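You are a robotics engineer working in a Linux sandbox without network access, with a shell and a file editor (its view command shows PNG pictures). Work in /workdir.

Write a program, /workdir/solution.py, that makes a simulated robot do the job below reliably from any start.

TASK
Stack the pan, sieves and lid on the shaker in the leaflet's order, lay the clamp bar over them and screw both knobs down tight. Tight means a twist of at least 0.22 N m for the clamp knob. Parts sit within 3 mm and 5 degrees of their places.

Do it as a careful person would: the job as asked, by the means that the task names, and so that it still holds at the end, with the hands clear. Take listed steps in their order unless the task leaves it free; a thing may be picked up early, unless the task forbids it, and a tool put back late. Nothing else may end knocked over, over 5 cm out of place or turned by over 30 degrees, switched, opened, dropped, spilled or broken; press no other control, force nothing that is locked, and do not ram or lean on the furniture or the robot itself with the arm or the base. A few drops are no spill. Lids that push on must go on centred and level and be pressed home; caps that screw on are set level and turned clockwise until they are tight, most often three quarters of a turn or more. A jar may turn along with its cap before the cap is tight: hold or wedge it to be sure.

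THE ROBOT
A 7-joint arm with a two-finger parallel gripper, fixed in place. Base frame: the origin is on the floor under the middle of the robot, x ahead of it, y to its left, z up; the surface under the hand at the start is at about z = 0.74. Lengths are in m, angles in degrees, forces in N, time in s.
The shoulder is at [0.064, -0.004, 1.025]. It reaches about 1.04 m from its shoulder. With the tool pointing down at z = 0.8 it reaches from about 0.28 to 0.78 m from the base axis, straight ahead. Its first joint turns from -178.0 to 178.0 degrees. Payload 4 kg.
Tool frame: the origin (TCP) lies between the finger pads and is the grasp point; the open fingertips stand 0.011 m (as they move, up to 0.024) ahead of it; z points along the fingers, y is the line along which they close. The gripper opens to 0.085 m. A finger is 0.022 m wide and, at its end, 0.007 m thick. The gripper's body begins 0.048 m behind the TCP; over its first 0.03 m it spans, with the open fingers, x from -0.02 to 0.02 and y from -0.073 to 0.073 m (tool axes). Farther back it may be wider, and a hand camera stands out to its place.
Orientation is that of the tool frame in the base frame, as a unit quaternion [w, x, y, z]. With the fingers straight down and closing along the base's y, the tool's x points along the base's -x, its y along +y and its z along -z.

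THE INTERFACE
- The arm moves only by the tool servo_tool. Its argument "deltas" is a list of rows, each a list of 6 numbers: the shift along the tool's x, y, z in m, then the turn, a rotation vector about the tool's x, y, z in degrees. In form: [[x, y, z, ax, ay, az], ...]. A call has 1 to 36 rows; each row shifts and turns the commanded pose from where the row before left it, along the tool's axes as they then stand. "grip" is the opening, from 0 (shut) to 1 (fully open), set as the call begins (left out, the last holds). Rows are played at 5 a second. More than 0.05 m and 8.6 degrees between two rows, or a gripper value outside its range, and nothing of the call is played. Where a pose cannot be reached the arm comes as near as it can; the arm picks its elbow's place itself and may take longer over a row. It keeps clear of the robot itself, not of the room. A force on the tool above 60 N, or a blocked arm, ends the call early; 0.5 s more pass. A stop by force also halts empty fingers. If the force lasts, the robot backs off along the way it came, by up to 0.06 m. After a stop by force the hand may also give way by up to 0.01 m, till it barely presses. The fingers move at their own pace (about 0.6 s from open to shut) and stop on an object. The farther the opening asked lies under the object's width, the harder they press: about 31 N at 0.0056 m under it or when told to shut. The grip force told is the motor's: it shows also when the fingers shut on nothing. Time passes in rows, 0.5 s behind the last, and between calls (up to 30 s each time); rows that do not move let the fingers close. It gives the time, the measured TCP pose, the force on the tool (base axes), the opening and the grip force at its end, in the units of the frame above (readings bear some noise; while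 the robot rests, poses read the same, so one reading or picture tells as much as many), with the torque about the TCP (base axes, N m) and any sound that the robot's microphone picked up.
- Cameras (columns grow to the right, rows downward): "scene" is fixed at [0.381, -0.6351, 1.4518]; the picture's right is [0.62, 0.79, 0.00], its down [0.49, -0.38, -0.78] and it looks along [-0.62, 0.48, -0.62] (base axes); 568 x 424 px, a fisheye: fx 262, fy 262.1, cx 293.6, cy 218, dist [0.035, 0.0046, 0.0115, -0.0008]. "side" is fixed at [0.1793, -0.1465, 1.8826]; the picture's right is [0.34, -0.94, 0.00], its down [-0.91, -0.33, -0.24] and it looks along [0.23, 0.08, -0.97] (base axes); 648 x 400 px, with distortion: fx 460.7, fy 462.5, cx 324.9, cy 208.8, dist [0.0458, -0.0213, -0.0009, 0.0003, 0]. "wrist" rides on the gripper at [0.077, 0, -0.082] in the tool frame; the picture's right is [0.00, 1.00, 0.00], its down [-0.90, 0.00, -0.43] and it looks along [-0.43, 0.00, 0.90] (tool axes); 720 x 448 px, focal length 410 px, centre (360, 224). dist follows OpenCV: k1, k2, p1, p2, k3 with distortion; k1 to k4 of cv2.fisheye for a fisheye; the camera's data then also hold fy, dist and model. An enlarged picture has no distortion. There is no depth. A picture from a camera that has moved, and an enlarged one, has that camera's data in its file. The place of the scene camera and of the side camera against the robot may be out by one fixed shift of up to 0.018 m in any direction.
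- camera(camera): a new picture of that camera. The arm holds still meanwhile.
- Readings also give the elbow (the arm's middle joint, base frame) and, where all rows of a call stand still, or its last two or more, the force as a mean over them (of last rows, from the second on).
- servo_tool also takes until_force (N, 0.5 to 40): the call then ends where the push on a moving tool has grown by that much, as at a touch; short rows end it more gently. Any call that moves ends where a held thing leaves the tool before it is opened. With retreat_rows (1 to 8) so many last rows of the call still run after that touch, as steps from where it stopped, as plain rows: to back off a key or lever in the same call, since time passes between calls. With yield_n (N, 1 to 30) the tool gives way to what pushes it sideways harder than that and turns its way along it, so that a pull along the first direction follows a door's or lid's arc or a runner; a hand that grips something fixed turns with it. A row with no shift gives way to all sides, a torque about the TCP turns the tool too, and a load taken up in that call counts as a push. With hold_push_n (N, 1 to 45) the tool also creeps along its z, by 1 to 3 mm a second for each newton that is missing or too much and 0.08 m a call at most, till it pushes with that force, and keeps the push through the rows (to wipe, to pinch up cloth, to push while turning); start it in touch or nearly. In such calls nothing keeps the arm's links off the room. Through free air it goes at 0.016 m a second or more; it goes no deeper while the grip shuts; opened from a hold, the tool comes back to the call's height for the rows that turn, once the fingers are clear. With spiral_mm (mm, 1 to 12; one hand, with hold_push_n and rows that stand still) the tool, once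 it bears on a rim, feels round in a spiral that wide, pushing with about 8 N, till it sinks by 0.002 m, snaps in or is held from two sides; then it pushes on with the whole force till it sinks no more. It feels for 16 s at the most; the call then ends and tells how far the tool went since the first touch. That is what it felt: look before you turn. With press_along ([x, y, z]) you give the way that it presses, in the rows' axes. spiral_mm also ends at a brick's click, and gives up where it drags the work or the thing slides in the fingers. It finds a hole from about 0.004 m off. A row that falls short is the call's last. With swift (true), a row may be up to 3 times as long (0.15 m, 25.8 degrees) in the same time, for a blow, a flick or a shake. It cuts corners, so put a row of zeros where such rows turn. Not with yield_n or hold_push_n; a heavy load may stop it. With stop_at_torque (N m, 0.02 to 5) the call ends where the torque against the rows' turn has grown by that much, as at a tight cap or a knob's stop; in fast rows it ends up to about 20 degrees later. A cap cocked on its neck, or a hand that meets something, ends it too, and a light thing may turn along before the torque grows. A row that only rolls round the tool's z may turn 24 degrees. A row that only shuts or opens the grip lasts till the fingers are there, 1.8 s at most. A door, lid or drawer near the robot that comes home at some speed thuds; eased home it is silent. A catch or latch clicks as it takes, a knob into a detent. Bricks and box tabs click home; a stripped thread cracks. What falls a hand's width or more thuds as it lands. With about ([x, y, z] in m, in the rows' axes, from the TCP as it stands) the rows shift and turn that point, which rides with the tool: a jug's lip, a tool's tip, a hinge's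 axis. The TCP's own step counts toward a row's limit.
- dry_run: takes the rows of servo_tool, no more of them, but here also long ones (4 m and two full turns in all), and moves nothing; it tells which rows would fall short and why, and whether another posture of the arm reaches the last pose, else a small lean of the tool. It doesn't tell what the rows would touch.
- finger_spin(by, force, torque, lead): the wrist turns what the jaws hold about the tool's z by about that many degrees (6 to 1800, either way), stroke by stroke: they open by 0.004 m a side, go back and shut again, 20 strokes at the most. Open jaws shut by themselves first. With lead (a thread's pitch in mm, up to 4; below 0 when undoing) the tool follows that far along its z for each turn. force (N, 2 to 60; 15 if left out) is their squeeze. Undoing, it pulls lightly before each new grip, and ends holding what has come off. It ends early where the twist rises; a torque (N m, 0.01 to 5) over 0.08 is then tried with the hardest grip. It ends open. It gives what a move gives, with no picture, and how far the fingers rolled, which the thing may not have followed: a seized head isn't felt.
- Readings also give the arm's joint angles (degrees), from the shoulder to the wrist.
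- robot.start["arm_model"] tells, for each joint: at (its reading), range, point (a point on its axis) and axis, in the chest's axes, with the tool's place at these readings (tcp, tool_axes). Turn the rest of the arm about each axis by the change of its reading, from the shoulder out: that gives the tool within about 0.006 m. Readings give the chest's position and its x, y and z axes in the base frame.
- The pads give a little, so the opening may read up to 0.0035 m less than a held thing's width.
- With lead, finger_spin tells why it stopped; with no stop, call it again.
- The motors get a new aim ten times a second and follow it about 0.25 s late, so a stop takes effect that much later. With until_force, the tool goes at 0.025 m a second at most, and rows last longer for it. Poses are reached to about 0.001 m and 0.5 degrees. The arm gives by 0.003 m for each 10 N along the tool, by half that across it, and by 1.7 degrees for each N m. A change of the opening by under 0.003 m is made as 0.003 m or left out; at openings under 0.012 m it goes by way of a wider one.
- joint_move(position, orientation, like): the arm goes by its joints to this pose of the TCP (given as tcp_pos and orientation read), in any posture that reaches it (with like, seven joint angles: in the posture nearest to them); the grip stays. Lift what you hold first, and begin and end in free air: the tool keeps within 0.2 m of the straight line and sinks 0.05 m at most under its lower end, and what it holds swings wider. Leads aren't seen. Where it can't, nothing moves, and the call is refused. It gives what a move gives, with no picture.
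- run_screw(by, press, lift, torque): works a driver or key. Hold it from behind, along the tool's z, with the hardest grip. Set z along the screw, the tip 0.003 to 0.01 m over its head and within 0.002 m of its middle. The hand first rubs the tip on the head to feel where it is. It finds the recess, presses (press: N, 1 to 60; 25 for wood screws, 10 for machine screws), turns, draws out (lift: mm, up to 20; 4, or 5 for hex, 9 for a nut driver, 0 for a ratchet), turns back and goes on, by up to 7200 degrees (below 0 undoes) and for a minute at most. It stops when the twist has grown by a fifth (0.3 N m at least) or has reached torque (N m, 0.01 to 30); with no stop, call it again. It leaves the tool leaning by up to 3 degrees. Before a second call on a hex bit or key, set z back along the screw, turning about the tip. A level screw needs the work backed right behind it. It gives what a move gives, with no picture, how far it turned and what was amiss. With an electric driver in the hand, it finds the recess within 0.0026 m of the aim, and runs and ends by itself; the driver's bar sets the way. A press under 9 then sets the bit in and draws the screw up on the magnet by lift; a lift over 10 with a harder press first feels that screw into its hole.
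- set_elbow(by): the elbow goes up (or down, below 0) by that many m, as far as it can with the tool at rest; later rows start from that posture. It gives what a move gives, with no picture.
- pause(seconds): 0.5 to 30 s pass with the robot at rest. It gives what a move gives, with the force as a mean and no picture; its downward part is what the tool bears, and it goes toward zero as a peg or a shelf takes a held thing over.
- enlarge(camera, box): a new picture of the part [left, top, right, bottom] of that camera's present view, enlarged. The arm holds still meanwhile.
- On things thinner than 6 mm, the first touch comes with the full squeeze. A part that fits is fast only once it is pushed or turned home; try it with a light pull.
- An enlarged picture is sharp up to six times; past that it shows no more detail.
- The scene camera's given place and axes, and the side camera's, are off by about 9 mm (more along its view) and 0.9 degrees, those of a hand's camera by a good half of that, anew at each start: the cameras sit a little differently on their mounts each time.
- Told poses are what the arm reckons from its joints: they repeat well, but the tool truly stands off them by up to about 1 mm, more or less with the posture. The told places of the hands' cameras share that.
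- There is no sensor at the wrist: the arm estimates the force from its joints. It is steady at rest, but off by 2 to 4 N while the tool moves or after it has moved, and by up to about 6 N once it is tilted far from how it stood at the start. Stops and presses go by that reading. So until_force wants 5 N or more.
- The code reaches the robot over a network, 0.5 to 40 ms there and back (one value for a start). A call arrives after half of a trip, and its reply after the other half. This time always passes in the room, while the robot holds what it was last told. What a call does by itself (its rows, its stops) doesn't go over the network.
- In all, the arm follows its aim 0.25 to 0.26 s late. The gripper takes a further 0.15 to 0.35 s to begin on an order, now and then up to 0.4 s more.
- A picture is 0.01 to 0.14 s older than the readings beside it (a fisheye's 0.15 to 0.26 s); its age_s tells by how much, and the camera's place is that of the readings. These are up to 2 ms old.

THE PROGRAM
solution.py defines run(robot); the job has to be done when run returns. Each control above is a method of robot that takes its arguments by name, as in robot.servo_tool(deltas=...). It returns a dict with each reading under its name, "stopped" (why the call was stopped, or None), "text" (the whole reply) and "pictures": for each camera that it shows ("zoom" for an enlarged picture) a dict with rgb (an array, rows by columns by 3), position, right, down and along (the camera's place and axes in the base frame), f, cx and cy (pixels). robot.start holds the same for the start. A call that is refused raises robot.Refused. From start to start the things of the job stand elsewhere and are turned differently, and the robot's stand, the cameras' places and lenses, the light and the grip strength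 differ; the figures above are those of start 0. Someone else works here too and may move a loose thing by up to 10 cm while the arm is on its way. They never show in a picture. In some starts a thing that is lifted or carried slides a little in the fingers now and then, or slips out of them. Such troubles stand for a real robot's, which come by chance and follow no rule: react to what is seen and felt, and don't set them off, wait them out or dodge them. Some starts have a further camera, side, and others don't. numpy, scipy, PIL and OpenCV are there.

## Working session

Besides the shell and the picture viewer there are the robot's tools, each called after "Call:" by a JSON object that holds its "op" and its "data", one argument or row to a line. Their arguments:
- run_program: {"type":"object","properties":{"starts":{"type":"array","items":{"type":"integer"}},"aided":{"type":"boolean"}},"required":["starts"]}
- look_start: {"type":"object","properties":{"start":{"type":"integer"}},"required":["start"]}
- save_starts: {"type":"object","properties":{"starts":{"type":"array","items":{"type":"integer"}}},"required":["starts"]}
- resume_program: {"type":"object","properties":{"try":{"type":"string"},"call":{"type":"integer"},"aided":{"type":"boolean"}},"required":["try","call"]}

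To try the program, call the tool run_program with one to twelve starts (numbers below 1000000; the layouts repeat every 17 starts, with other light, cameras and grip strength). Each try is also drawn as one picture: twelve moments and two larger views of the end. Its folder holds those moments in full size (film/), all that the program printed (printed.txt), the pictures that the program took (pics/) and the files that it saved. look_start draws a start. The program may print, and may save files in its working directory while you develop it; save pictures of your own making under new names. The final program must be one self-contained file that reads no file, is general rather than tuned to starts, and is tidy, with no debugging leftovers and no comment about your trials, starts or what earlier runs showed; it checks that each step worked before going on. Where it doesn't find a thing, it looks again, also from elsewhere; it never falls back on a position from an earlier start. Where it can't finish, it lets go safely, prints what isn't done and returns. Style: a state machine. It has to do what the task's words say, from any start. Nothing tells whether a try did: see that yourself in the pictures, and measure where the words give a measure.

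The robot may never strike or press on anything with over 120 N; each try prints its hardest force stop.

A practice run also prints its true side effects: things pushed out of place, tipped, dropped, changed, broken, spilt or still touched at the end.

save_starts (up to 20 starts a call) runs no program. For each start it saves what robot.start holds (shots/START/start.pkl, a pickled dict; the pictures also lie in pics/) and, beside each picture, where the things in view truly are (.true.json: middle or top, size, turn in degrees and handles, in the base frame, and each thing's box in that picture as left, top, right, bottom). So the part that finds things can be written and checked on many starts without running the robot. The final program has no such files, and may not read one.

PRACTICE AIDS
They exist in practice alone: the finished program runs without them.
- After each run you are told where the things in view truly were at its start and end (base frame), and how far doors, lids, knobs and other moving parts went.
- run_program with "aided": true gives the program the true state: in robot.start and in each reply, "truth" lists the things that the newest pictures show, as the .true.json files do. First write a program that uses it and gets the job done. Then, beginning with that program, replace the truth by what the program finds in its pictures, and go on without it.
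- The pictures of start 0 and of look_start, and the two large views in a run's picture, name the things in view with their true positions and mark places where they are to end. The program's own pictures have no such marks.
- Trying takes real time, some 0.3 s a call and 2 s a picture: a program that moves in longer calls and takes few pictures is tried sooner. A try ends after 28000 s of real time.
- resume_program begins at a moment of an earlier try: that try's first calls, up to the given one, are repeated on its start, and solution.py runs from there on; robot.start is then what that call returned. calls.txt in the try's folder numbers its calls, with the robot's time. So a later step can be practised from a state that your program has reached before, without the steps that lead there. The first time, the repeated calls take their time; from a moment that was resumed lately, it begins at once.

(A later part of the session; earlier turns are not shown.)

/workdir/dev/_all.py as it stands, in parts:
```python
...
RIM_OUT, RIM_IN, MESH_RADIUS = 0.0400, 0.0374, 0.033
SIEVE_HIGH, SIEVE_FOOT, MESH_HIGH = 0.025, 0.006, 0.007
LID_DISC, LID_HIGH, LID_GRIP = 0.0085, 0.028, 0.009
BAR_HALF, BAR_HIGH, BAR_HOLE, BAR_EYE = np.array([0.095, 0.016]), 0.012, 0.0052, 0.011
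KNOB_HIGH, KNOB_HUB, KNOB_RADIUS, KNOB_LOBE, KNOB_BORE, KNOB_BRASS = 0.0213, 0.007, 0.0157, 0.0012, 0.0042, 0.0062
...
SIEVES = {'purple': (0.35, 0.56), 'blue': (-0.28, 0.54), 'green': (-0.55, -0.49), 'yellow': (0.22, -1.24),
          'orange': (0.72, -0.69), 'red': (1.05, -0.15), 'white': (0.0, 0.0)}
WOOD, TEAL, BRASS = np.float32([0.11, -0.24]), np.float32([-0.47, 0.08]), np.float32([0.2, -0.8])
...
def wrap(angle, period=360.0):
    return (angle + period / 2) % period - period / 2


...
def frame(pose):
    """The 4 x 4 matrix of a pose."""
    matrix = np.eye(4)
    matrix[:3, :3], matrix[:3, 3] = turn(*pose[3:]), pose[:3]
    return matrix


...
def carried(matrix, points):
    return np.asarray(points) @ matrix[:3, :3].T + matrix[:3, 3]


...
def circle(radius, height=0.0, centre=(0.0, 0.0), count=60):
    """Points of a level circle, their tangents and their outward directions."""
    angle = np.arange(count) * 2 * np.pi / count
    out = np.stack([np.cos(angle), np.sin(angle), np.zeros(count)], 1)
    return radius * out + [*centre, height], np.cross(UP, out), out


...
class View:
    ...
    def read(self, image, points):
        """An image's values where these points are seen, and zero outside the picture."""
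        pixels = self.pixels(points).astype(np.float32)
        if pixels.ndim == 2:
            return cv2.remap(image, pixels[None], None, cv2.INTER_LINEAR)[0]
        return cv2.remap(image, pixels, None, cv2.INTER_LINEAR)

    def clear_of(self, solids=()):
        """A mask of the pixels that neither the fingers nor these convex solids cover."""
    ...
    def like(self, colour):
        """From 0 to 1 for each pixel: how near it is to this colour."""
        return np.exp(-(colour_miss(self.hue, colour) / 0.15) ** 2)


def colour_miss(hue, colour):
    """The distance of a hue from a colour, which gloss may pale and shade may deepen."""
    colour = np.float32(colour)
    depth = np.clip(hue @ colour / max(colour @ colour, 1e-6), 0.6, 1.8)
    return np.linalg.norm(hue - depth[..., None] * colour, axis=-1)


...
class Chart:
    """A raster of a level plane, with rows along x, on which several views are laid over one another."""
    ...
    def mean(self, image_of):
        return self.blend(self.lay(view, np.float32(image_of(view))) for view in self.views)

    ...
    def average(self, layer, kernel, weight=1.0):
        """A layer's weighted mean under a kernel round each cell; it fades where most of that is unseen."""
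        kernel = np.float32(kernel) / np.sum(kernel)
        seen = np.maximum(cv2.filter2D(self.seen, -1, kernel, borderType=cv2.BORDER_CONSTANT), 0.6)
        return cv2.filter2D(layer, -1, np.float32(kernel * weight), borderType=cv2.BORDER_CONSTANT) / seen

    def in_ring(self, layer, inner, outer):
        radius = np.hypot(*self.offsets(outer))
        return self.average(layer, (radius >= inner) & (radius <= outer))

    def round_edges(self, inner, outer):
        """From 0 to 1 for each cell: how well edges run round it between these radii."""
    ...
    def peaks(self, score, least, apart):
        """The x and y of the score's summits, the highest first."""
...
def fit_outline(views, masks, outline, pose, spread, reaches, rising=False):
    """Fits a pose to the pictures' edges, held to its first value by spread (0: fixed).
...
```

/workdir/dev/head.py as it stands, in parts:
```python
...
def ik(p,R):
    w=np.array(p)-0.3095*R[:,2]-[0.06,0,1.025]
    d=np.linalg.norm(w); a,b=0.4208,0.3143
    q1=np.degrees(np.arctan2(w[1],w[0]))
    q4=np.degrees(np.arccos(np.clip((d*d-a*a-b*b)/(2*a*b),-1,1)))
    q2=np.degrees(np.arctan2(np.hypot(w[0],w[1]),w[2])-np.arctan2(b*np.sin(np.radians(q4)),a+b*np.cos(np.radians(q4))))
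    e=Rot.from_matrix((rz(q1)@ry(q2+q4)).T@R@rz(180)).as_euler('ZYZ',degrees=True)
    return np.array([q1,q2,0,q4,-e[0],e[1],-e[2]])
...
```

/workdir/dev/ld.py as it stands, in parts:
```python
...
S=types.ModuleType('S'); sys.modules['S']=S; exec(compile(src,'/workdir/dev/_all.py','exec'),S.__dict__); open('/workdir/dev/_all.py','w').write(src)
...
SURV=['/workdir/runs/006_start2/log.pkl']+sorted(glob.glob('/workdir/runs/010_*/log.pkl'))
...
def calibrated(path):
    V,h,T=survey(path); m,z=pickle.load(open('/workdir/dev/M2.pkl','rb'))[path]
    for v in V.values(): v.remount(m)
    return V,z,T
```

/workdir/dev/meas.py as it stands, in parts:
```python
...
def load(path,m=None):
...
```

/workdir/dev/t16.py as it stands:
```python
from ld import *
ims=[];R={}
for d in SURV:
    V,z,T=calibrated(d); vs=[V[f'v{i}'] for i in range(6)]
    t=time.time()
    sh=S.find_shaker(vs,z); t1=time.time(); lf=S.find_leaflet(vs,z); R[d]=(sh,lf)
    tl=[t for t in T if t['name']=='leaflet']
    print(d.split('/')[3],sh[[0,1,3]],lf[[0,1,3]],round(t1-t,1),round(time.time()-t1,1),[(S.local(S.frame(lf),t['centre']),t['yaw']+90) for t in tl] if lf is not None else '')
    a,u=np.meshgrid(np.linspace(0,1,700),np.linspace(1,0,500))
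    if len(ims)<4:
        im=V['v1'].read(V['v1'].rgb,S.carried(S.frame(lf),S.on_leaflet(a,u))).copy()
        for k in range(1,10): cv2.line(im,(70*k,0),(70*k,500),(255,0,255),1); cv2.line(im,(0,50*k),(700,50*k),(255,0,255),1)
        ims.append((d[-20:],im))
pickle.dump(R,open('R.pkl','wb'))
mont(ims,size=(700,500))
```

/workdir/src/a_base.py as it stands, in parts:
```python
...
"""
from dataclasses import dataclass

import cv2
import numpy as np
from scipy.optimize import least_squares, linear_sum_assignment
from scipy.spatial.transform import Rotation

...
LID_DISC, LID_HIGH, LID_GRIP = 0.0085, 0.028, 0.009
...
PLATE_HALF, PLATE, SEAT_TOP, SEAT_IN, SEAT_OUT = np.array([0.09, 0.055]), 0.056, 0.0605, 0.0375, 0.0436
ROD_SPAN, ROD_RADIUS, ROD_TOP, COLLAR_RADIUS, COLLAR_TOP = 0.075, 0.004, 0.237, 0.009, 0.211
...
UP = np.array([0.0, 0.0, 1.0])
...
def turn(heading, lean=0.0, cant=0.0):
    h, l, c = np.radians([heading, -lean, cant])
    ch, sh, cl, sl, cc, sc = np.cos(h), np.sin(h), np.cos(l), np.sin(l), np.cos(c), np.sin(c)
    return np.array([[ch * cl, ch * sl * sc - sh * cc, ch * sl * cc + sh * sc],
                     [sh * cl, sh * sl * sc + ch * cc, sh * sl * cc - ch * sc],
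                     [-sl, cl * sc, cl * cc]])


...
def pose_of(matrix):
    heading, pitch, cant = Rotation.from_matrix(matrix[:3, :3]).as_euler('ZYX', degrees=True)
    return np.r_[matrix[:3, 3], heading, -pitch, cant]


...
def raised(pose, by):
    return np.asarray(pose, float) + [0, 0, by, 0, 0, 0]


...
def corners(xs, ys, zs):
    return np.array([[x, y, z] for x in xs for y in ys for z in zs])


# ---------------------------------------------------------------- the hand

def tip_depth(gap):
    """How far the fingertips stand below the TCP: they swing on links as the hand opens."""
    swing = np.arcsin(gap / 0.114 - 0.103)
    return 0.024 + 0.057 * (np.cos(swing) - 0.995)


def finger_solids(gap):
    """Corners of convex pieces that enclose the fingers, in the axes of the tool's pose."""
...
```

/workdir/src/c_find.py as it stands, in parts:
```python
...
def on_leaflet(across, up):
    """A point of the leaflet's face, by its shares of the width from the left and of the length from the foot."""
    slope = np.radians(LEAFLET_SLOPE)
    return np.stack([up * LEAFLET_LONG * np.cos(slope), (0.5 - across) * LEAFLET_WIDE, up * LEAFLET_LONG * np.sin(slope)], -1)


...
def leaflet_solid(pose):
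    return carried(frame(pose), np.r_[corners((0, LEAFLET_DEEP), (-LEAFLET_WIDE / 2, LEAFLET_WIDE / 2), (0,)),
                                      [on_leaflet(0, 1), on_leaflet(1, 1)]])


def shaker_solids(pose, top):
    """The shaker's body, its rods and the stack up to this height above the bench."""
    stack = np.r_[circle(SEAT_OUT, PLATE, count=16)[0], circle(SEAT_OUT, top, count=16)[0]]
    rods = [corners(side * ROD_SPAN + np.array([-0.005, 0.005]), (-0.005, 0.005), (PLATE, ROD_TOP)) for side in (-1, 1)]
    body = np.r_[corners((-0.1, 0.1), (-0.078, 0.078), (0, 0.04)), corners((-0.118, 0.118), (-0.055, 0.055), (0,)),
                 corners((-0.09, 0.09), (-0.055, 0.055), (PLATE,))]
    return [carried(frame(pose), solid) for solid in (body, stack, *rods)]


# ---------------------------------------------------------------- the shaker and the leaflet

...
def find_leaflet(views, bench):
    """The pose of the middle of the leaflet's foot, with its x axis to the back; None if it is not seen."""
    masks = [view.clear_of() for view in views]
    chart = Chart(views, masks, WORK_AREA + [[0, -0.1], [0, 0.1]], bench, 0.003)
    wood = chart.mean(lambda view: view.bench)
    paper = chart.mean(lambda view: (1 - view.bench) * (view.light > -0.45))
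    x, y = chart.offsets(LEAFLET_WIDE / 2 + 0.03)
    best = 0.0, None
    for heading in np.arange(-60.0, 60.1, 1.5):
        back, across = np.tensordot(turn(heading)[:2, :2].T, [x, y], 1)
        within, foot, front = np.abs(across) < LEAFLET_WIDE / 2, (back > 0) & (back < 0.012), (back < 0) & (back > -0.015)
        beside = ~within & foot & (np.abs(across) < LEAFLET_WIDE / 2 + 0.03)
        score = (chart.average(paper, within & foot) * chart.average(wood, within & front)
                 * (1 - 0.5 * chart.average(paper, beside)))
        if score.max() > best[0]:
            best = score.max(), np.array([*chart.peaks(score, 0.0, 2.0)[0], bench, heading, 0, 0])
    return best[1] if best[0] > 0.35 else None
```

View /workdir/v/a.png

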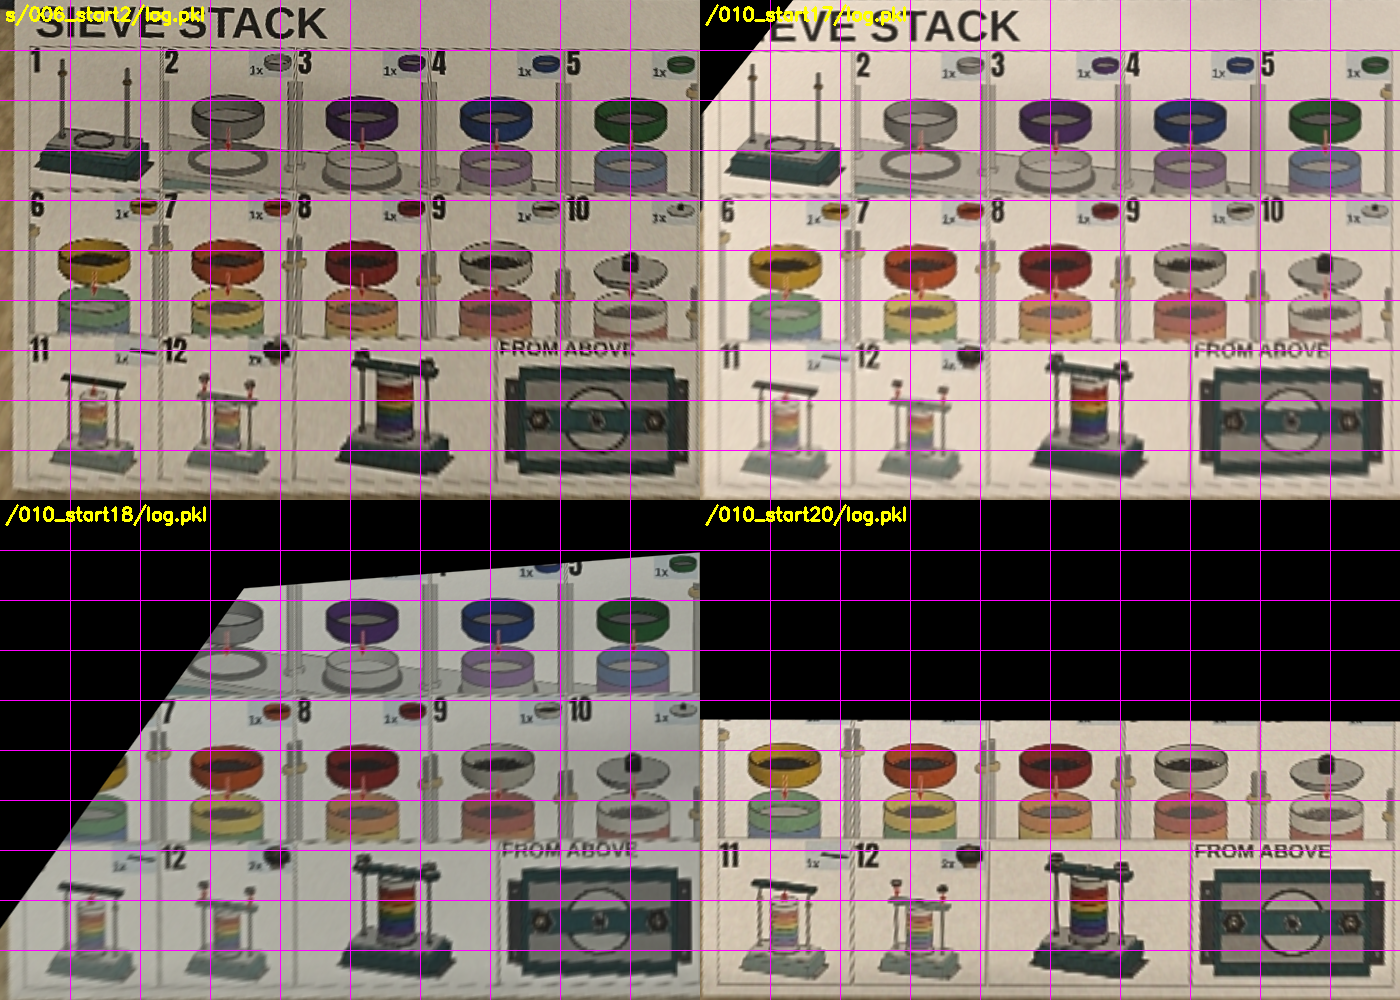

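```bash
cd /workdir && python3 - <<'E'
s=open('src/c_find.py').read()
s=s.replace("bench, 0.003)","bench, 0.004)").replace("np.arange(-60.0, 60.1, 1.5)","np.arange(-42.0, 42.1, 1.5)")
s=s.replace("* (1 - 0.5 * chart.average(paper, beside)))","* (1 - 0.5 * chart.average(paper, beside)) * np.cos(np.radians(heading)) ** 2)")
s=s.replace("if best[0] > 0.35 else None","if best[0] > 0.3 else None")
s+='''

def read_order(view, leaflet):
    """The sieves' colours in the order of the leaflet's panels 3 to 9; None if they are not clear."""
    across, up = np.meshgrid(np.linspace(-0.05, 0.05, 15), np.linspace(-0.04, 0.04, 11))
    panels = np.stack([on_leaflet(0.12 + 0.192 * (panel % 5) + across, 0.76 - 0.29 * (panel // 5) + up).reshape(-1, 3)
                       for panel in range(2, 2 + len(SIEVES))])
    hues = view.read(view.hue, carried(frame(leaflet), panels))
    shown = view.read(view.clear_of(), carried(frame(leaflet), panels))
    nearest = np.argmin([colour_miss(hues, colour) for colour in SIEVES.values()], 0)
    shares = np.stack([((nearest == index) * shown).mean(1) for index in range(len(SIEVES))], 1)
    rows, columns = linear_sum_assignment(shares, maximize=True)
    return [list(SIEVES)[column] for column in columns] if shares[rows, columns].min() > 0.12 else None


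# ---------------------------------------------------------------- loose parts

@dataclass(frozen=True)
class Kind:
    outline: object
    radius: float
    high: float
    period: float


SIEVE = Kind(sieve_outline, RIM_OUT, SIEVE_HIGH, 0.0)
LID = Kind(lid_outline, RIM_OUT, LID_HIGH, 0.0)
BAR = Kind(bar_outline, BAR_HALF[1], BAR_HIGH, 180.0)
KNOB = Kind(knob_outline, KNOB_RADIUS + KNOB_LOBE, KNOB_HIGH, 60.0)


@dataclass
class Sighting:
    """A part as seen; doubts tells for each name that it may have how badly the name fits."""
    kind: Kind
    pose: np.ndarray
    share: float
    doubts: dict


def sampled(views, masks, image_of, points):
    """The median of what the views show at these points; None where too little of them is seen."""
    values = np.concatenate([view.read(image_of(view), points)[view.read(mask, points) > 0.9]
                             for view, mask in zip(views, masks)])
    return np.median(values, 0) if len(values) >= 0.25 * len(points) else None


def settle(views, masks, kind, pose):
    """Fits a part that stands about at this pose."""
    return fit_outline(views, masks, kind.outline, pose, [0.003, 0.003, 0.0005, 5 if kind.period else 0, 0, 0], (4, 2))


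def sieve_doubts(views, masks, pose):
    """Tells the sieves by the wall's colour, and the pan from the white sieve by its bright, smooth floor."""
    wall = carried(frame(pose), circle(0.0365, 0.016)[0])
    floor = carried(frame(pose), np.concatenate([circle(r, MESH_HIGH, count=20)[0] for r in (0.006, 0.012, 0.018, 0.022)]))
    hue, light = (sampled(views, masks, image_of, wall) for image_of in (lambda view: view.hue, lambda view: view.light))
    floor_light = sampled(views, masks, lambda view: view.light, floor)
    rough = sampled(views, masks, lambda view: np.abs(view.tone - cv2.GaussianBlur(view.tone, (0, 0), 2))[..., 1], floor)
    if hue is None or floor_light is None:
        return {}
    doubts = {f'{name} sieve': colour_miss(hue, colour) / 0.25 for name, colour in SIEVES.items()}
    meshed = np.clip((light - floor_light - 0.1) / 0.4, -0.6, 0.6) + np.clip(np.log(rough / 0.07) / 1.2, -0.6, 0.6)
    doubts['pan'] = doubts['white sieve'] + max(meshed, 0)
    doubts['white sieve'] += max(-meshed, 0)
    return doubts


def find_round(views, masks, area, floor):
    """Sieves, pan and lid that stand at this height."""
    found = []
    chart = Chart(views, masks, area, floor + LID_DISC)
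    light = chart.mean(lambda view: view.light)
    grip = (chart.in_ring(light, 0.022, 0.036) - chart.in_ring(light, 0.0, 0.008)) / 0.5
    for place in chart.peaks(chart.round_edges(0.0385, 0.0415) * grip.clip(0, 1), 0.35, 0.04):
        found.append(Sighting(LID, *settle(views, masks, LID, [*place, floor, 0, 0, 0]), {'lid': 0.0}))
    chart = Chart(views, masks, area, floor + SIEVE_HIGH)
    for place in chart.peaks(chart.round_edges(0.037, 0.041), 0.42, 0.04):
        pose, share = settle(views, masks, SIEVE, [*place, floor, 0, 0, 0])
        found.append(Sighting(SIEVE, pose, share, sieve_doubts(views, masks, pose)))
    return found


def find_knobs(views, masks, area, floor):
    chart = Chart(views, masks, area, floor + KNOB_HIGH)
    dark = chart.mean(lambda view: np.clip(-view.light / 0.4, 0, 1) * view.like((0, 0)))
    warm = chart.mean(lambda view: np.clip(view.hue[..., 0] - view.hue[..., 1], 0, 0.5) / 0.5)
    score = (chart.in_ring(dark, 0.008, 0.013) * (1 - chart.in_ring(dark, 0.024, 0.03))
             * np.minimum(1.5 * chart.in_ring(warm, 0.004, 0.006), 1))
    return [Sighting(KNOB, *max((settle(views, masks, KNOB, [*place, floor, heading, 0, 0]) for heading in (0, 15, 30, 45)),
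                                key=lambda fit: fit[1]), {'knob': 0.0}) for place in chart.peaks(score, 0.25, 0.025)]


def find_bars(views, masks, area, floor):
    chart = Chart(views, masks, area, floor + BAR_HIGH - 0.002)
    teal = cv2.morphologyEx(np.uint8(chart.mean(lambda view: view.like(TEAL)) > 0.4), cv2.MORPH_OPEN, np.ones((3, 3)))
    teal = cv2.morphologyEx(teal, cv2.MORPH_CLOSE, np.ones((9, 9)))
    found = []
    for contour in cv2.findContours(teal, cv2.RETR_EXTERNAL, cv2.CHAIN_APPROX_SIMPLE)[0]:
        box = chart.origin[:2] + chart.step * cv2.boxPoints(cv2.minAreaRect(contour))[:, ::-1]
        short, long = sorted((box[1] - box[0], box[2] - box[1]), key=np.linalg.norm)
        length, heading = np.linalg.norm(long), np.degrees(np.arctan2(long[1], long[0]))
        if 0.11 < length < 0.22 and 0.022 < np.linalg.norm(short) < 0.05:
            unseen = long * (BAR_HALF[0] / length - 0.5)
            fits = [settle(views, masks, BAR, [*(box.mean(0) + side * unseen), floor, heading, 0, 0]) for side in (0, -1, 1)]
            found.append(Sighting(BAR, *max(fits, key=lambda fit: fit[1]), {'bar': 0.0}))
    return found


def find_parts(views, masks, area, floor):
    """All parts that stand at this height; of two that would overlap, the one that fits better."""
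    found = [sighting for finder in (find_round, find_knobs, find_bars) for sighting in finder(views, masks, area, floor)]
    kept = []
    for one in sorted(found, key=lambda sighting: -sighting.share):
        if one.share > 0.4 and all(np.linalg.norm(one.pose[:2] - other.pose[:2]) > 0.8 * (one.kind.radius + other.kind.radius)
                                   for other in kept):
            kept.append(one)
    return kept
'''
open('src/c_find.py','w').write(s)
E
cd dev; python3 t16.py | cut -c1-150; cat > t17.py <<'E'
from ld import *
R=pickle.load(open('R.pkl','rb'))
NM={'catch pan':'pan','sieve lid':'lid','clamp bar':'bar','clamp knob':'knob'}
single=len(sys.argv)>1
for d in SURV:
    V,z,T=calibrated(d); sh,lf=R[d]
    print(d.split('/')[3],S.read_order(V['v1'],lf))
    for vs in ([[V[f'v{i}']] for i in (0,2,4,6)] if single else [[V[f'v{i}'] for i in range(6)]]):
        t=time.time()
        ms=[v.clear_of(S.shaker_solids(sh,S.SEAT_TOP)+[S.leaflet_solid(lf)]) for v in vs]
        F=S.find_parts(vs,ms,S.WORK_AREA,z); out=[]
        for f in F:
            tt=min(T,key=lambda t:np.linalg.norm(t['centre'][:2]-f.pose[:2])); e=np.linalg.norm(tt['centre'][:2]-f.pose[:2])*1000
            ds=sorted(f.doubts.items(),key=lambda a:a[1])+[('',9)]*2; nm=NM.get(tt['name'],tt['name'])
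            ye=abs(S.wrap(f.pose[3]-tt['yaw'],f.kind.period)) if f.kind.period else 0
            if e>3 or ds[0][0]!=nm or ds[0][1]>0.6 or ds[1][1]-ds[0][1]<0.4 or f.share<0.55 or ye>5: out.append(f"[{nm}:{ds[0][0]} e{e:.1f} y{ye:.0f} s{f.share:.2f} d{ds[0][1]:.2f}/{ds[1][1]:.2f}]")
        print('   ',len(F),round(time.time()-t,1),*out)
E
python3 t17.py
```

```text
006_start2 [ 0.3889 -0.0998 90.0385] [0.636 0.128 4.5  ] 1.0 1.8 [(array([0.0973, 0.0004, 0.1328]), 4.0)]
010_start17 [ 0.39   -0.0995 89.9598] [0.644 0.264 4.5  ] 0.7 1.7 [(array([ 0.0959, -0.0045,  0.1325]), 5.0)]
010_start18 [ 0.4901  0.     90.033 ] [ 0.704  0.396 -4.5  ] 0.7 1.7 [(array([ 0.0953, -0.0126,  0.1334]), -4.0)]
010_start20 [ 0.5406 -0.1498 90.0913] [0.804 0.14  0.   ] 1.0 2.0 [(array([ 0.095 , -0.003 ,  0.1334]), 0.0)]
010_start21 [ 0.4901 -0.1008 89.9626] [0.74 0.22 3.  ] 0.7 1.7 [(array([ 0.0948, -0.006 ,  0.1325]), 4.0)]
010_start22 [ 0.5901 -0.0995 89.9716] [ 0.824  0.3   -7.5  ] 0.8 1.8 []
010_start23 [ 0.5393 -0.149  89.8366] [ 0.788  0.14  -1.5  ] 0.8 1.9 [(array([ 0.0971, -0.0025,  0.1326]), -2.0)]
010_start24 [ 0.4403 -0.0999 90.0372] [ 0.688  0.144 -1.5  ] 1.0 2.4 [(array([ 0.0952, -0.0065,  0.1331]), -2.0)]
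010_start25 [ 0.54    0.0023 90.128 ] [0.788 0.24  7.5  ] 1.0 1.8 [(array([0.0939, 0.0007, 0.1346]), 7.0)]
010_start26 [ 0.4395 -0.1997 90.0159] [ 0.624  0.18  -6.   ] 0.7 1.8 [(array([ 0.0968, -0.0029,  0.1332]), -6.0)]
010_start27 [ 0.539  -0.0494 90.0308] [0.78  0.268 3.   ] 0.7 1.8 [(array([ 0.0978, -0.0061,  0.1337]), 3.0)]
010_start29 [ 0.39   -0.1499 89.8875] [0.652 0.108 0.   ] 0.7 1.9 [(array([ 0.099 , -0.001 ,  0.1334]), -1.0)]
010_start30 [ 0.3893 -0.0008 89.9433] [ 0.62   0.404 -4.5  ] 0.7 1.8 [(array([ 0.098 , -0.0083,  0.1326]), -4.0)]
006_start2 ['purple', 'blue', 'green', 'yellow', 'orange', 'red', 'white']
    12 3.4
010_start17 ['purple', 'blue', 'green', 'yellow', 'orange', 'red', 'white']
    16 3.9 [red sieve:red sieve e0.4 y0 s0.53 d0.21/2.26] [lid:knob e162.4 y27 s0.52 d0.00/9.00] [orange sieve:orange sieve e1.2 y0 s0.51 d0.12/2.09] [lid:knob e324.7 y6 s0.51 d0.00/9.00] [lid:knob e206.2 y14 s0.48 d0.00/9.00] [red sieve:knob e518.4 y25 s0.42 d0.00/9.00]
010_start18 None
    13 2.6 [lid:knob e432.4 y7 s0.49 d0.00/9.00]
010_start20 None
    12 2.6
010_start21 None
    13 3.1 [orange sieve:orange sieve e3.4 y0 s0.60 d0.28/1.72] [yellow sieve:knob e28.0 y8 s0.56 d0.00/9.00] [white sieve:white sieve e3.1 y0 s0.55 d0.13/0.72] [pan:pan e3.1 y0 s0.55 d0.15/1.31] [red sieve:red sieve e2.6 y0 s0.52 d0.10/1.78] [green sieve:green sieve e2.2 y0 s0.52 d0.05/2.46] [leaflet:knob e367.6 y8 s0.46 d0.00/9.00]
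010_start22 None
    12 2.7 [purple sieve:purple sieve e1.3 y0 s0.54 d0.13/1.77]
010_start23 None
    12 2.4
010_start24 ['purple', 'blue', 'green', 'yellow', 'orange', 'red', 'white']
    13 3.0 [orange sieve:lid e416.4 y0 s0.48 d0.00/9.00]
010_start25 None
    12 2.2 [blue sieve:blue sieve e3.1 y0 s0.69 d0.13/2.48] [yellow sieve:yellow sieve e3.1 y0 s0.55 d0.16/1.93]
010_start26 ['purple', 'blue', 'green', 'yellow', 'orange', 'red', 'white']
    12 2.2
010_start27 None
    12 2.1 [orange sieve:orange sieve e1.8 y0 s0.54 d0.17/2.16] [blue sieve:blue sieve e0.3 y0 s0.54 d0.14/1.62]
010_start29 ['purple', 'blue', 'green', 'yellow', 'orange', 'red', 'white']
    12 2.1
010_start30 ['purple', 'blue', 'green', 'yellow', 'orange', 'red', 'white']
    13 2.5 [pan:pan e3.2 y0 s0.63 d0.12/1.32] [purple sieve:purple sieve e1.3 y0 s0.53 d0.04/2.37] [lid:knob e290.7 y26 s0.48 d0.00/9.00]
```

```bash
cd /workdir && python3 - <<'E'
s=open('src/a_base.py').read()
s=s.replace("from dataclasses import dataclass\n","from dataclasses import dataclass\nfrom enum import Enum, auto\nfrom functools import lru_cache\n")
s=s.replace("from scipy.spatial.transform","from scipy.spatial import ConvexHull\nfrom scipy.spatial.transform")
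s=s.replace("""

# ---------------------------------------------------------------- the hand
""","""

def prism(radius, low, high, centre=(0.0, 0.0)):
    \"\"\"The corners of a twelve-sided prism round an upright cylinder.\"\"\"
    return np.concatenate([circle(1.035 * radius, height, centre, 12)[0] for height in (low, high)])


# ---------------------------------------------------------------- the hand
""")
open('src/a_base.py','w').write(s)
s=open('src/c_find.py').read()
a=s.index("def shaker_solids"); b=s.index("# ---------------------------------------------------------------- the shaker and the leaflet")
s=s[:a]+'''def rod_solids(pose):
    return [carried(frame(pose), prism(*size, (side * ROD_SPAN, 0))) for side in (-1, 1)
            for size in ((ROD_RADIUS, PLATE, ROD_TOP), (COLLAR_RADIUS, COLLAR_TOP - 0.01, COLLAR_TOP))]


def shaker_solids(pose):
    body = np.r_[corners((-0.1, 0.1), (-0.078, 0.078), (0, 0.04)), corners((-0.118, 0.118), (-0.055, 0.055), (0,)),
                 corners((-0.09, 0.09), (-0.055, 0.055), (SEAT_TOP,))]
    return [carried(frame(pose), body), *rod_solids(pose)]


'''+s[b:]
a=s.index("@dataclass(frozen=True)\nclass Kind"); b=s.index("@dataclass\nclass Sighting")
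s=s[:a]+'''@dataclass(frozen=True, eq=False)
class Kind:
    """A shape of part, and how it is gripped."""
    outline: object
    solid: np.ndarray
    radius: float
    period: float       # the turn after which it looks the same; 0 if it is round
    aside: float        # from its axis to the line of the grip
    tips: float         # from its foot up to the fingertips
    width: float        # the fingers' gap when they hold it
    opening: float      # their gap when they come and go
    leans: tuple
    cants: tuple


LEANS = (0, 10, -10, 20, -20, 28, -28, 36)
SIEVE = Kind(sieve_outline, prism(RIM_OUT, 0, SIEVE_HIGH), RIM_OUT, 0, 0.0385, 0.012, 0.0035, 0.02, LEANS, (0,))
LID = Kind(lid_outline, np.r_[prism(RIM_OUT, 0, LID_DISC), prism(LID_GRIP, 0, LID_HIGH)], RIM_OUT, 0,
           0.0, 0.0125, 0.018, 0.038, LEANS, (0,))
BAR = Kind(bar_outline, corners(*np.outer(BAR_HALF, (-1, 1)), (0, BAR_HIGH)), BAR_HALF[1], 180,
           0.0, 0.002, 0.032, 0.046, LEANS, (0, 5, -5, 10, -10, 15, -15))
KNOB = Kind(knob_outline, prism(KNOB_RADIUS + KNOB_LOBE, 0, KNOB_HIGH), KNOB_RADIUS + KNOB_LOBE, 60,
            0.0, 0.007, 0.0296, 0.046, (0,), (0, 5, -5, 10, -10, 15, -15, 22, -22))


'''+s[b:]
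a=s.index("def find_parts")
s=s[:a]+'''def on_wood(views, masks, sighting):
    """Whether a fair part of what lies round a sighting is the bench."""
    around = carried(frame(sighting.pose), circle(sighting.kind.radius + 0.018)[0])
    wood = np.concatenate([view.read(view.bench, around)[view.read(mask, around) > 0.9] for view, mask in zip(views, masks)])
    return len(wood) > 0 and wood.mean() > 0.25


def find_parts(views, masks, area, floor):
    """All parts that stand on the bench; of two that would overlap, the one that fits better."""
    found = [sighting for finder in (find_round, find_knobs, find_bars) for sighting in finder(views, masks, area, floor)]
    kept = []
    for one in sorted(found, key=lambda sighting: -sighting.share):
        apart = all(np.linalg.norm(one.pose[:2] - other.pose[:2]) > 0.8 * (one.kind.radius + other.kind.radius) for other in kept)
        if apart and one.share > 0.35 and on_wood(views, masks, one):
            kept.append(one)
    return kept
'''
open('src/c_find.py','w').write(s)
E
cat > src/d_plan.py <<'E'


# ---------------------------------------------------------------- reach and clearance

SHOULDER, UPPER_ARM, FOREARM, HAND_LONG = np.array([0.06, 0.0, 1.025]), 0.4208, 0.3143, 0.3095
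ROOMY, APPROACH = 0.03, 0.08


def posture(pose):
    """The joint angles, elbow and wrist for a pose, with the elbow up; None if it is out of easy reach."""
    axes = turn(*pose[3:])
    wrist = pose[:3] + HAND_LONG * axes[:, 2]
    x, y, z = wrist - SHOULDER
    bend = np.arccos(np.clip((x * x + y * y + z * z - UPPER_ARM ** 2 - FOREARM ** 2) / (2 * UPPER_ARM * FOREARM), -1, 1))
    swing = np.arctan2(y, x)
    dip = np.arctan2(np.hypot(x, y), z) - np.arctan2(FOREARM * np.sin(bend), UPPER_ARM + FOREARM * np.cos(bend))
    hand = turn(np.degrees(swing), -np.degrees(dip + bend)).T @ axes * [-1, 1, -1]
    joints = np.degrees([swing, dip, 0, bend, -np.arctan2(hand[1, 2], hand[0, 2]), np.arccos(np.clip(hand[2, 2], -1, 1)),
                         -np.arctan2(hand[2, 1], -hand[2, 0])])
    if not (16 < joints[3] < 141 and 15 < joints[5] < 114 and abs(joints[6]) < 168 and np.hypot(x, y) > 0.1):
        return None
    return joints, SHOULDER + UPPER_ARM * turn(joints[0], -joints[1])[:, 2], wrist


def skin(points, spacing=0.01):
    """Points spread over the surface of the convex hull of these points."""
    cloud = []
    for a, b, c in points[ConvexHull(points).simplices]:
        count = int(max(np.linalg.norm(b - a), np.linalg.norm(c - a), np.linalg.norm(c - b)) / spacing * 1.5) + 2
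        u, v = np.triu_indices(count)
        cloud.append(a + np.outer(u, b - a) / (count - 1) + np.outer(count - 1 - v, c - a) / (count - 1))
    cloud = np.concatenate(cloud)
    return np.r_[points, cloud[np.unique(np.round(cloud / spacing), axis=0, return_index=True)[1]]]


@lru_cache(maxsize=None)
def hand_cloud(gap):
    """Points on the fingers, the gripper's body, the camera and its bracket."""
    body = [prism(0.04, 0.075, 0.16), prism(0.046, 0.16, 0.3), corners((0.03, 0.105), (-0.015, 0.015), (0.08, 0.127)),
            corners((0.03, 0.072), (-0.046, 0.046), (0.142, 0.175)), corners((-0.052, -0.03), (-0.02, 0.02), (0.083, 0.133))]
    return np.concatenate([skin(solid) for solid in finger_solids(gap) + body])


class Room:
    """Convex obstacles on the bench."""

    def __init__(self, solids, bench):
        self.bench = bench
        self.planes = [np.unique(ConvexHull(solid).equations.round(5), axis=0) for solid in solids]
        self.low = np.array([solid.min(0) for solid in solids]) - ROOMY
        self.high = np.array([solid.max(0) for solid in solids]) + ROOMY

    def distance(self, points):
        least = ROOMY
        for index in np.flatnonzero(((self.low < points.max(0)) & (self.high > points.min(0))).all(1)):
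            near = points[((points > self.low[index]) & (points < self.high[index])).all(1)]
            if len(near):
                least = min(least, (near @ self.planes[index][:, :3].T + self.planes[index][:, 3]).max(1).min())
        return least

    def clearance(self, poses, cloud):
        """The least distance of hand and arm from the obstacles, up to ROOMY; below 0 if a pose cannot be taken."""
        least = ROOMY
        for pose in poses:
            arm = posture(pose)
            if arm is None:
                return -1.0
            points = carried(frame(pose), cloud)
            links = np.r_[np.linspace(SHOULDER, arm[1], 20), np.linspace(arm[1], arm[2], 20)] - 0.055 * UP
            least = min(least, self.distance(points), self.distance(links))
            if least < 0 or points[:, 2].min() < self.bench - 0.003:
                return -1.0
        return least


def polar(pose):
    """A pose as radius, bearing, height, heading against the bearing, lean and cant."""
    bearing = np.degrees(np.arctan2(pose[1] - SHOULDER[1], pose[0] - SHOULDER[0]))
    return np.array([np.linalg.norm(pose[:2] - SHOULDER[:2]), bearing, pose[2], wrap(pose[3] - bearing), *pose[4:]])


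def unpolar(place):
    return np.r_[SHOULDER[:2] + place[0] * turn(place[1])[:2, 0], place[2], place[1] + place[3], place[4:]]


def sweep(start, end, stride, swivel, eased=False):
    """Poses from just after start to end, on an arc round the base that keeps the wrist within its range."""
    first, last = polar(start), polar(end)
    change = last - first
    length = np.linalg.norm([change[0], np.radians(change[1]) * max(first[0], last[0]), change[2]])
    angle = abs(change[1] + change[3]) + np.linalg.norm(change[4:])
    count = int(max(length / stride, angle / swivel) * (np.pi / 2 if eased else 1)) + 1
    shares = np.arange(1, count + 1) / count
    return [unpolar(first + share * change) for share in ((1 - np.cos(np.pi * shares)) / 2 if eased else shares)]


def lifted(pose, height):
    """The pose at this height or above, drawn in or out as far as the arm needs."""
    place = polar(pose)
    place[2] = max(height, place[2])
    for shift in sorted(np.arange(-0.3, 0.15, 0.01), key=abs):
        moved = unpolar(place + [shift, 0, 0, 0, 0, 0])
        if posture(moved) is not None:
            return moved
    return unpolar(place)


def plan_route(room, cloud, start, goal):
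    """The lowest way up, across and down that is as roomy as its ends allow; None if there is none."""
    ends = [max(room.clearance([pose], cloud), 0.0) for pose in (start, goal)]
    best = -np.inf, None
    for height in room.bench + np.arange(0.09, 0.46, 0.03):
        way = [start, lifted(start, height), lifted(goal, height), goal]
        legs = [room.clearance(sweep(a, b, 0.012, 4), cloud) for a, b in zip(way, way[1:])]
        spare = min(legs[0] - 0.5 * ends[0], legs[1] - 0.8 * ROOMY, legs[2] - 0.5 * ends[1])
        if min(legs) > 0.002 and spare > best[0]:
            best = spare, way[1:]
        if best[0] >= 0:
            break
    return best[1]


# ---------------------------------------------------------------- grips

def grip_pose(kind, pose, heading, side, lean, cant):
    """The tool's pose that grips a part, with the lowest corner of the fingertips at the kind's height."""
    sunk = 0.008 * abs(np.sin(np.radians(lean))) + (kind.opening / 2 - 0.003) * abs(np.sin(np.radians(cant)))
    pinch = carried(frame(pose), turn(heading - pose[3]) @ [0, side * kind.aside, kind.tips + 0.006 + sunk])
    return np.r_[pinch + turn(heading, lean, cant)[:, 2] * (tip_depth(kind.width) - 0.006), heading, lean, cant]


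def backed(pose, by):
    """The tool's pose drawn back along its own axis."""
    return np.r_[pose[:3] + by * turn(*pose[3:])[:, 2], pose[3:]]


def hold_of(grip, pose):
    """A part's frame in the tool's, once the pads have turned it square to themselves."""
    pinch = backed(grip, -0.016)
    return np.linalg.inv(frame(backed(np.r_[pinch[:5], 0], 0.016))) @ frame(pose)


def crowding(clearance):
    return np.inf if clearance < 0.002 else 12 * max(1 - clearance / 0.018, 0) ** 2


def plan_seating(room, kind, hold, seat):
    """The turn of the seat about its axis at which the hand has most room to come down, and its cost."""
    best, options = (np.inf, None), []
    for heading in seat[3] + np.arange(0, 360, 180 if kind is BAR else 6):
        turned = np.r_[seat[:3], heading, 0, 0]
        tool = pose_of(frame(turned) @ np.linalg.inv(hold))
        options.append(((polar(tool)[3] / 120) ** 2, turned, tool))
    for cost, turned, tool in sorted(options, key=lambda option: option[0]):
        if cost < best[0]:
            rises = np.arange(0, max(room.bench + ROD_TOP + 0.06 - tool[2], 0.05), 0.015)
            cost += crowding(room.clearance([raised(tool, rise) for rise in rises], hand_cloud(kind.opening)))
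            best = min(best, (cost, turned), key=lambda choice: choice[0])
    return best


def plan_grip(room, seat_room, kind, pose, seat, now):
    """The grip that is roomy both at the part and at its seat, and leans and turns least; None if there is none."""
    first = pose[3] if kind.period else polar(pose)[1]
    options = []
    for heading in first + np.arange(0, 360, kind.period or 15):
        for side in (1, -1) if kind.aside else (1,):
            for lean in kind.leans:
                for cant in kind.cants:
                    grip = grip_pose(kind, pose, heading, side, lean, cant)
                    there = np.linalg.norm(backed(grip, APPROACH)[:3] - now[:3]) < 0.015 and abs(wrap(heading - now[3])) < 5
                    cost = (polar(grip)[3] / 120) ** 2 + abs(lean) / 12 + abs(cant) / 3 + (0 if there else 0.5)
                    options.append((cost, grip, (side, lean)))
    best, seatings = (np.inf, None), {}
    for cost, grip, manner in sorted(options, key=lambda option: option[0]):
        if cost < best[0]:
            way = [backed(grip, by) for by in (0, 0.01, 0.025, 0.05, APPROACH)]
            cost += crowding(min(room.clearance(way, hand_cloud(kind.opening)), room.clearance(way[:1], hand_cloud(kind.width))))
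        if cost < best[0]:
            if manner not in seatings:
                seatings[manner] = plan_seating(seat_room, kind, hold_of(grip, pose), seat)[0]
            best = min(best, (cost + seatings[manner], grip), key=lambda choice: choice[0])
    return best[1]
E
cd dev; sed -i 's/S.shaker_solids(sh,S.SEAT_TOP)/S.shaker_solids(sh)/' t17.py; cat > t18.py <<'E'
from ld import *
import head
R=pickle.load(open('R.pkl','rb'))
for p in ([0.5,0.1,0.9,30,10,5],[0.7,-0.3,0.8,-60,25,0]):
    p=np.array(p); print(S.posture(p)[0], head.ik(p[:3],S.turn(*p[3:])@S.TOOL_DOWN))
print(len(S.hand_cloud(0.02)))
K={'sieve lid':S.LID,'clamp bar':S.BAR,'clamp knob':S.KNOB}
order=['catch pan']+[c+' sieve' for c in S.SIEVES]+['sieve lid','clamp bar','clamp knob']
for d in SURV:
    log=pickle.load(open(d,'rb')); T={}
    for l in log:
        for t in l[3] or []: T[(t['name'],tuple(t['centre']))]=t
    T=sorted([t for t in T.values() if t['name']!='leaflet'],key=lambda t:order.index(t['name'])); sh,lf=R[d]; z=0.74
    P=[(K.get(t['name'],S.SIEVE),np.r_[t['centre'][:2],z,t['yaw'],0,0]) for t in T]
    out=[]; t0=time.time()
    for i,(k,p) in enumerate(P):
        seat=np.r_[sh[:2],z+0.056+0.019*i,sh[3],0,0]
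        if k is S.BAR: seat[2]=z+0.211
        if k is S.KNOB: seat[2]=z+0.2305; seat[1]+=0.075*(1 if i==10 else -1)
        fixed=S.shaker_solids(sh)+[S.leaflet_solid(lf)]
        room=S.Room(fixed+[S.carried(S.frame(q),kk.solid) for kk,q in P[i+1:]],z); sr=S.Room(S.rod_solids(sh)+[S.leaflet_solid(lf)],z)
        g=S.plan_grip(room,sr,k,p,seat,np.zeros(6))
        if g is None: out.append(f'{i}:NONE{p[:2]}'); continue
        h=S.hold_of(g,p); c,st=S.plan_seating(sr,k,h,seat); tool=S.pose_of(S.frame(st)@np.linalg.inv(h))
        cl=room.clearance([g],S.hand_cloud(k.opening)); cs=sr.clearance([S.raised(tool,r) for r in np.arange(0,0.15,0.01)],S.hand_cloud(k.opening))
        cloud=np.r_[S.hand_cloud(k.width),S.carried(h,S.skin(k.solid))]
        w=S.plan_route(room,cloud,S.backed(g,0.08),S.raised(tool,0.04 if k is S.BAR else 0.02))
        out.append(f"{i}:t{S.polar(g)[3]:.0f}l{g[4]:.0f}c{g[5]:.0f}|{cl*1000:.0f}|h{S.wrap(tool[3]):.0f}|{cs*1000:.0f}|{'NOWAY' if w is None else round(w[1][2],2)}")
    print(d.split('/')[3],round(time.time()-t0,1),*out)
E
python3 t18.py
```

```text
[  6.9835  24.1551   0.     106.6322 -12.6076  42.6397  32.2565] [  6.9835  24.1551   0.     106.6322 -12.6076  42.6397  32.2565]
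[-18.0022  55.7059   0.      69.5881  26.8634  38.7404 -60.772 ] [-18.0022  55.7059   0.      69.5881  26.8634  38.7404 -60.772 ]
2086
006_start2 3.4 0:t-4l-10c0|30|h-52|17|1.04 1:t-7l0c0|30|h-86|16|1.04 2:t4l0c0|30|h-96|16|1.04 3:t-4l0c0|30|h-78|18|1.04 4:t-5l0c0|30|h-79|18|1.04 5:t5l0c0|30|h-37|17|1.04 6:t4l0c0|30|h-42|22|1.04 7:t-10l-10c0|30|h-34|21|1.04 8:t0l0c0|30|h-14|26|1.04 9:t-59l0c0|30|h-90|30|1.04 10:t3l0c0|30|h-6|19|1.04 11:t9l0c0|30|h-30|19|1.04
010_start17 3.1 0:t-5l-10c0|30|h-56|18|1.04 1:t-36l0c0|21|h-89|16|1.04 2:t-20l0c0|23|h-84|16|1.04 3:t-4l0c0|30|h-80|18|1.04 4:t7l0c0|30|h-92|21|1.04 5:t6l0c0|30|h-43|23|1.04 6:t4l0c0|30|h-43|23|1.04 7:t-25l-10c0|21|h-31|19|1.04 8:t0l0c0|30|h-15|25|1.04 9:t-1l0c0|30|h-90|30|1.04 10:t35l0c10|12|h-6|19|1.04 11:t-11l0c0|30|h-30|19|1.04
010_start18 3.2 0:t-5l-10c0|30|h-51|17|1.04 1:t-4l0c0|30|h-87|17|1.04 2:t9l0c0|18|h-87|18|1.04 3:t3l0c0|30|h78|18|1.04 4:t4l0c0|30|h66|17|1.04 5:t-7l0c0|30|h39|19|1.04 6:t-3l0c0|30|h38|18|1.04 7:t4l0c0|30|h-36|20|1.04 8:t0l0c0|30|h-1|26|1.04 9:t86l0c-10|30|h-90|30|1.04 10:t-36l0c-5|30|h12|19|1.04 11:t16l0c0|15|h-12|19|1.04
010_start20 3.2 0:t-6l-10c0|30|h-57|18|1.04 1:t-5l0c0|30|h-85|16|1.04 2:t-4l0c0|30|h-85|16|1.04 3:t-3l0c0|30|h-79|18|1.04 4:t-3l0c0|30|h-78|17|1.04 5:t4l0c0|23|h-37|18|1.04 6:t3l28c0|30|h-35|22|1.04 7:t3l0c0|30|h-34|18|1.04 8:t15l0c0|19|h-18|26|1.04 9:t-83l-10c0|7|h-90|30|1.04 10:t-25l0c0|30|h-6|19|1.04 11:t-47l0c0|18|h-24|19|1.04
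010_start21 3.0 0:t-4l-10c0|29|h-51|17|1.04 1:t-5l0c0|30|h-84|15|1.04 2:t-3l0c0|30|h-88|17|1.04 3:t-4l0c0|29|h-80|18|1.04 4:t-4l0c0|30|h-81|19|1.04 5:t4l0c0|30|h-37|17|1.04 6:t4l0c0|30|h-43|23|1.04 7:t7l0c0|30|h-38|23|1.04 8:t0l0c0|30|h-13|25|1.04 9:t54l0c0|30|h-90|30|1.04 10:t29l0c5|21|h-6|19|1.04 11:t32l0c0|11|h-24|19|1.04
010_start22 3.2 0:t42l-10c0|30|h-57|18|0.89 1:t19l0c0|20|h-93|17|1.04 2:t-6l0c0|25|h-88|17|1.01 3:t-3l0c0|30|h-82|19|1.04 4:t-3l0c0|30|h-80|18|1.04 5:t3l0c0|30|h-40|20|1.04 6:t3l28c0|30|h-32|19|1.04 7:t6l0c0|30|h-35|19|1.04 8:t0l0c0|30|h-10|27|1.04 9:t-75l10c5|30|h-90|30|1.04 10:t26l0c0|30|h-0|19|1.04 11:t-10l0c0|30|h-18|19|1.04
010_start23 3.1 0:t-4l-10c0|30|h-55|18|1.04 1:t-6l0c0|30|h-86|16|1.04 2:t12l0c0|30|h-88|18|1.04 3:t-3l0c0|30|h-79|18|1.04 4:t-3l0c0|30|h-82|19|1.04 5:t4l0c0|30|h-41|21|1.04 6:t3l0c0|30|h-39|19|1.04 7:t6l0c0|28|h-37|21|1.04 8:t0l0c0|30|h-15|26|1.04 9:t-78l0c-10|7|h-90|30|1.04 10:t4l0c0|29|h-6|19|1.04 11:t69l0c0|25|h-24|19|1.04
010_start24 2.7 0:t-4l-10c0|23|h-52|17|0.95 1:t-5l0c0|30|h-87|16|1.04 2:t-4l0c0|29|h-88|16|1.04 3:t-4l0c0|30|h-82|19|1.04 4:t-5l0c0|28|h-66|16|1.04 5:t4l0c0|30|h-40|20|1.04 6:t3l0c0|30|h-41|21|1.04 7:t-6l-10c0|30|h-41|18|1.04 8:t0l0c0|30|h-17|26|1.04 9:t-72l0c0|30|h-90|30|1.04 10:t-15l0c0|30|h-6|19|1.04 11:t-21l0c0|30|h-24|19|1.04
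010_start25 3.3 0:t3l-10c0|30|h53|17|1.04 1:t-9l0c0|27|h88|18|1.04 2:t27l0c0|30|h-84|16|1.04 3:t4l0c0|27|h81|19|1.04 4:t4l0c0|30|h64|17|1.04 5:t4l0c0|30|h-37|18|1.04 6:t12l0c0|30|h42|22|1.04 7:t5l0c0|30|h-34|19|1.04 8:t0l0c0|30|h2|28|1.04 9:t-71l0c0|30|h90|30|1.04 10:t29l0c0|30|h12|19|1.04 11:t7l0c0|30|h-6|19|1.04
010_start26 2.7 0:t-5l-10c0|30|h-55|18|1.04 1:t-7l0c0|30|h-86|16|1.04 2:t-4l0c0|22|h-88|17|1.04 3:t-4l0c0|30|h-81|19|1.04 4:t-3l0c0|30|h-80|18|1.04 5:t6l0c0|30|h-42|22|1.04 6:t-43l0c0|30|h-42|22|1.04 7:t6l0c0|30|h-35|20|1.04 8:t0l0c0|30|h-25|26|1.04 9:t30l0c0|30|h-90|30|1.04 10:t21l0c0|30|h-18|19|1.04 11:t46l0c10|30|h-36|19|1.04
010_start27 3.3 0:t10l-10c0|25|h-55|18|1.04 1:t4l0c0|30|h-95|16|1.04 2:t-4l0c0|19|h-84|15|1.04 3:t-3l0c0|30|h-77|17|0.92 4:t4l0c0|30|h63|17|1.04 5:t3l0c0|30|h-42|23|1.04 6:t3l20c0|30|h-31|19|1.04 7:t6l0c0|30|h-36|21|1.04 8:t0l0c0|30|h-3|27|1.04 9:t61l0c0|30|h-90|30|1.04 10:t-25l0c0|30|h6|19|1.04 11:t19l0c0|30|h-12|19|1.04
010_start29 2.8 0:t-4l-10c0|26|h-55|18|1.04 1:t34l-20c0|30|h-38|20|1.04 2:t-4l0c0|26|h-87|18|1.04 3:t-4l0c0|30|h-78|17|1.04 4:t-5l0c0|30|h-82|19|1.04 5:t22l0c0|28|h-39|19|1.04 6:t3l0c0|30|h-41|21|1.04 7:t22l0c0|19|h-36|21|1.04 8:t0l0c0|30|h-24|26|1.04 9:t55l0c0|30|h-90|30|1.04 10:t23l0c0|14|h-12|19|1.04 11:t-23l0c0|19|h-36|19|1.04
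010_start30 3.4 0:t-4l-10c0|30|h-52|17|1.04 1:t1l-20c0|23|h-35|20|1.04 2:t-7l0c0|29|h-86|17|1.04 3:t-7l0c0|28|h-82|19|1.04 4:t5l0c0|30|h65|17|1.04 5:t-5l0c0|28|h41|21|1.04 6:t3l0c0|30|h-42|22|1.04 7:t7l0c0|30|h-35|19|1.04 8:t0l0c0|30|h0|26|1.04 9:t-61l0c0|30|h-90|30|1.04 10:t59l0c10|30|h12|19|1.04 11:t7l0c0|13|h-12|19|1.04
```

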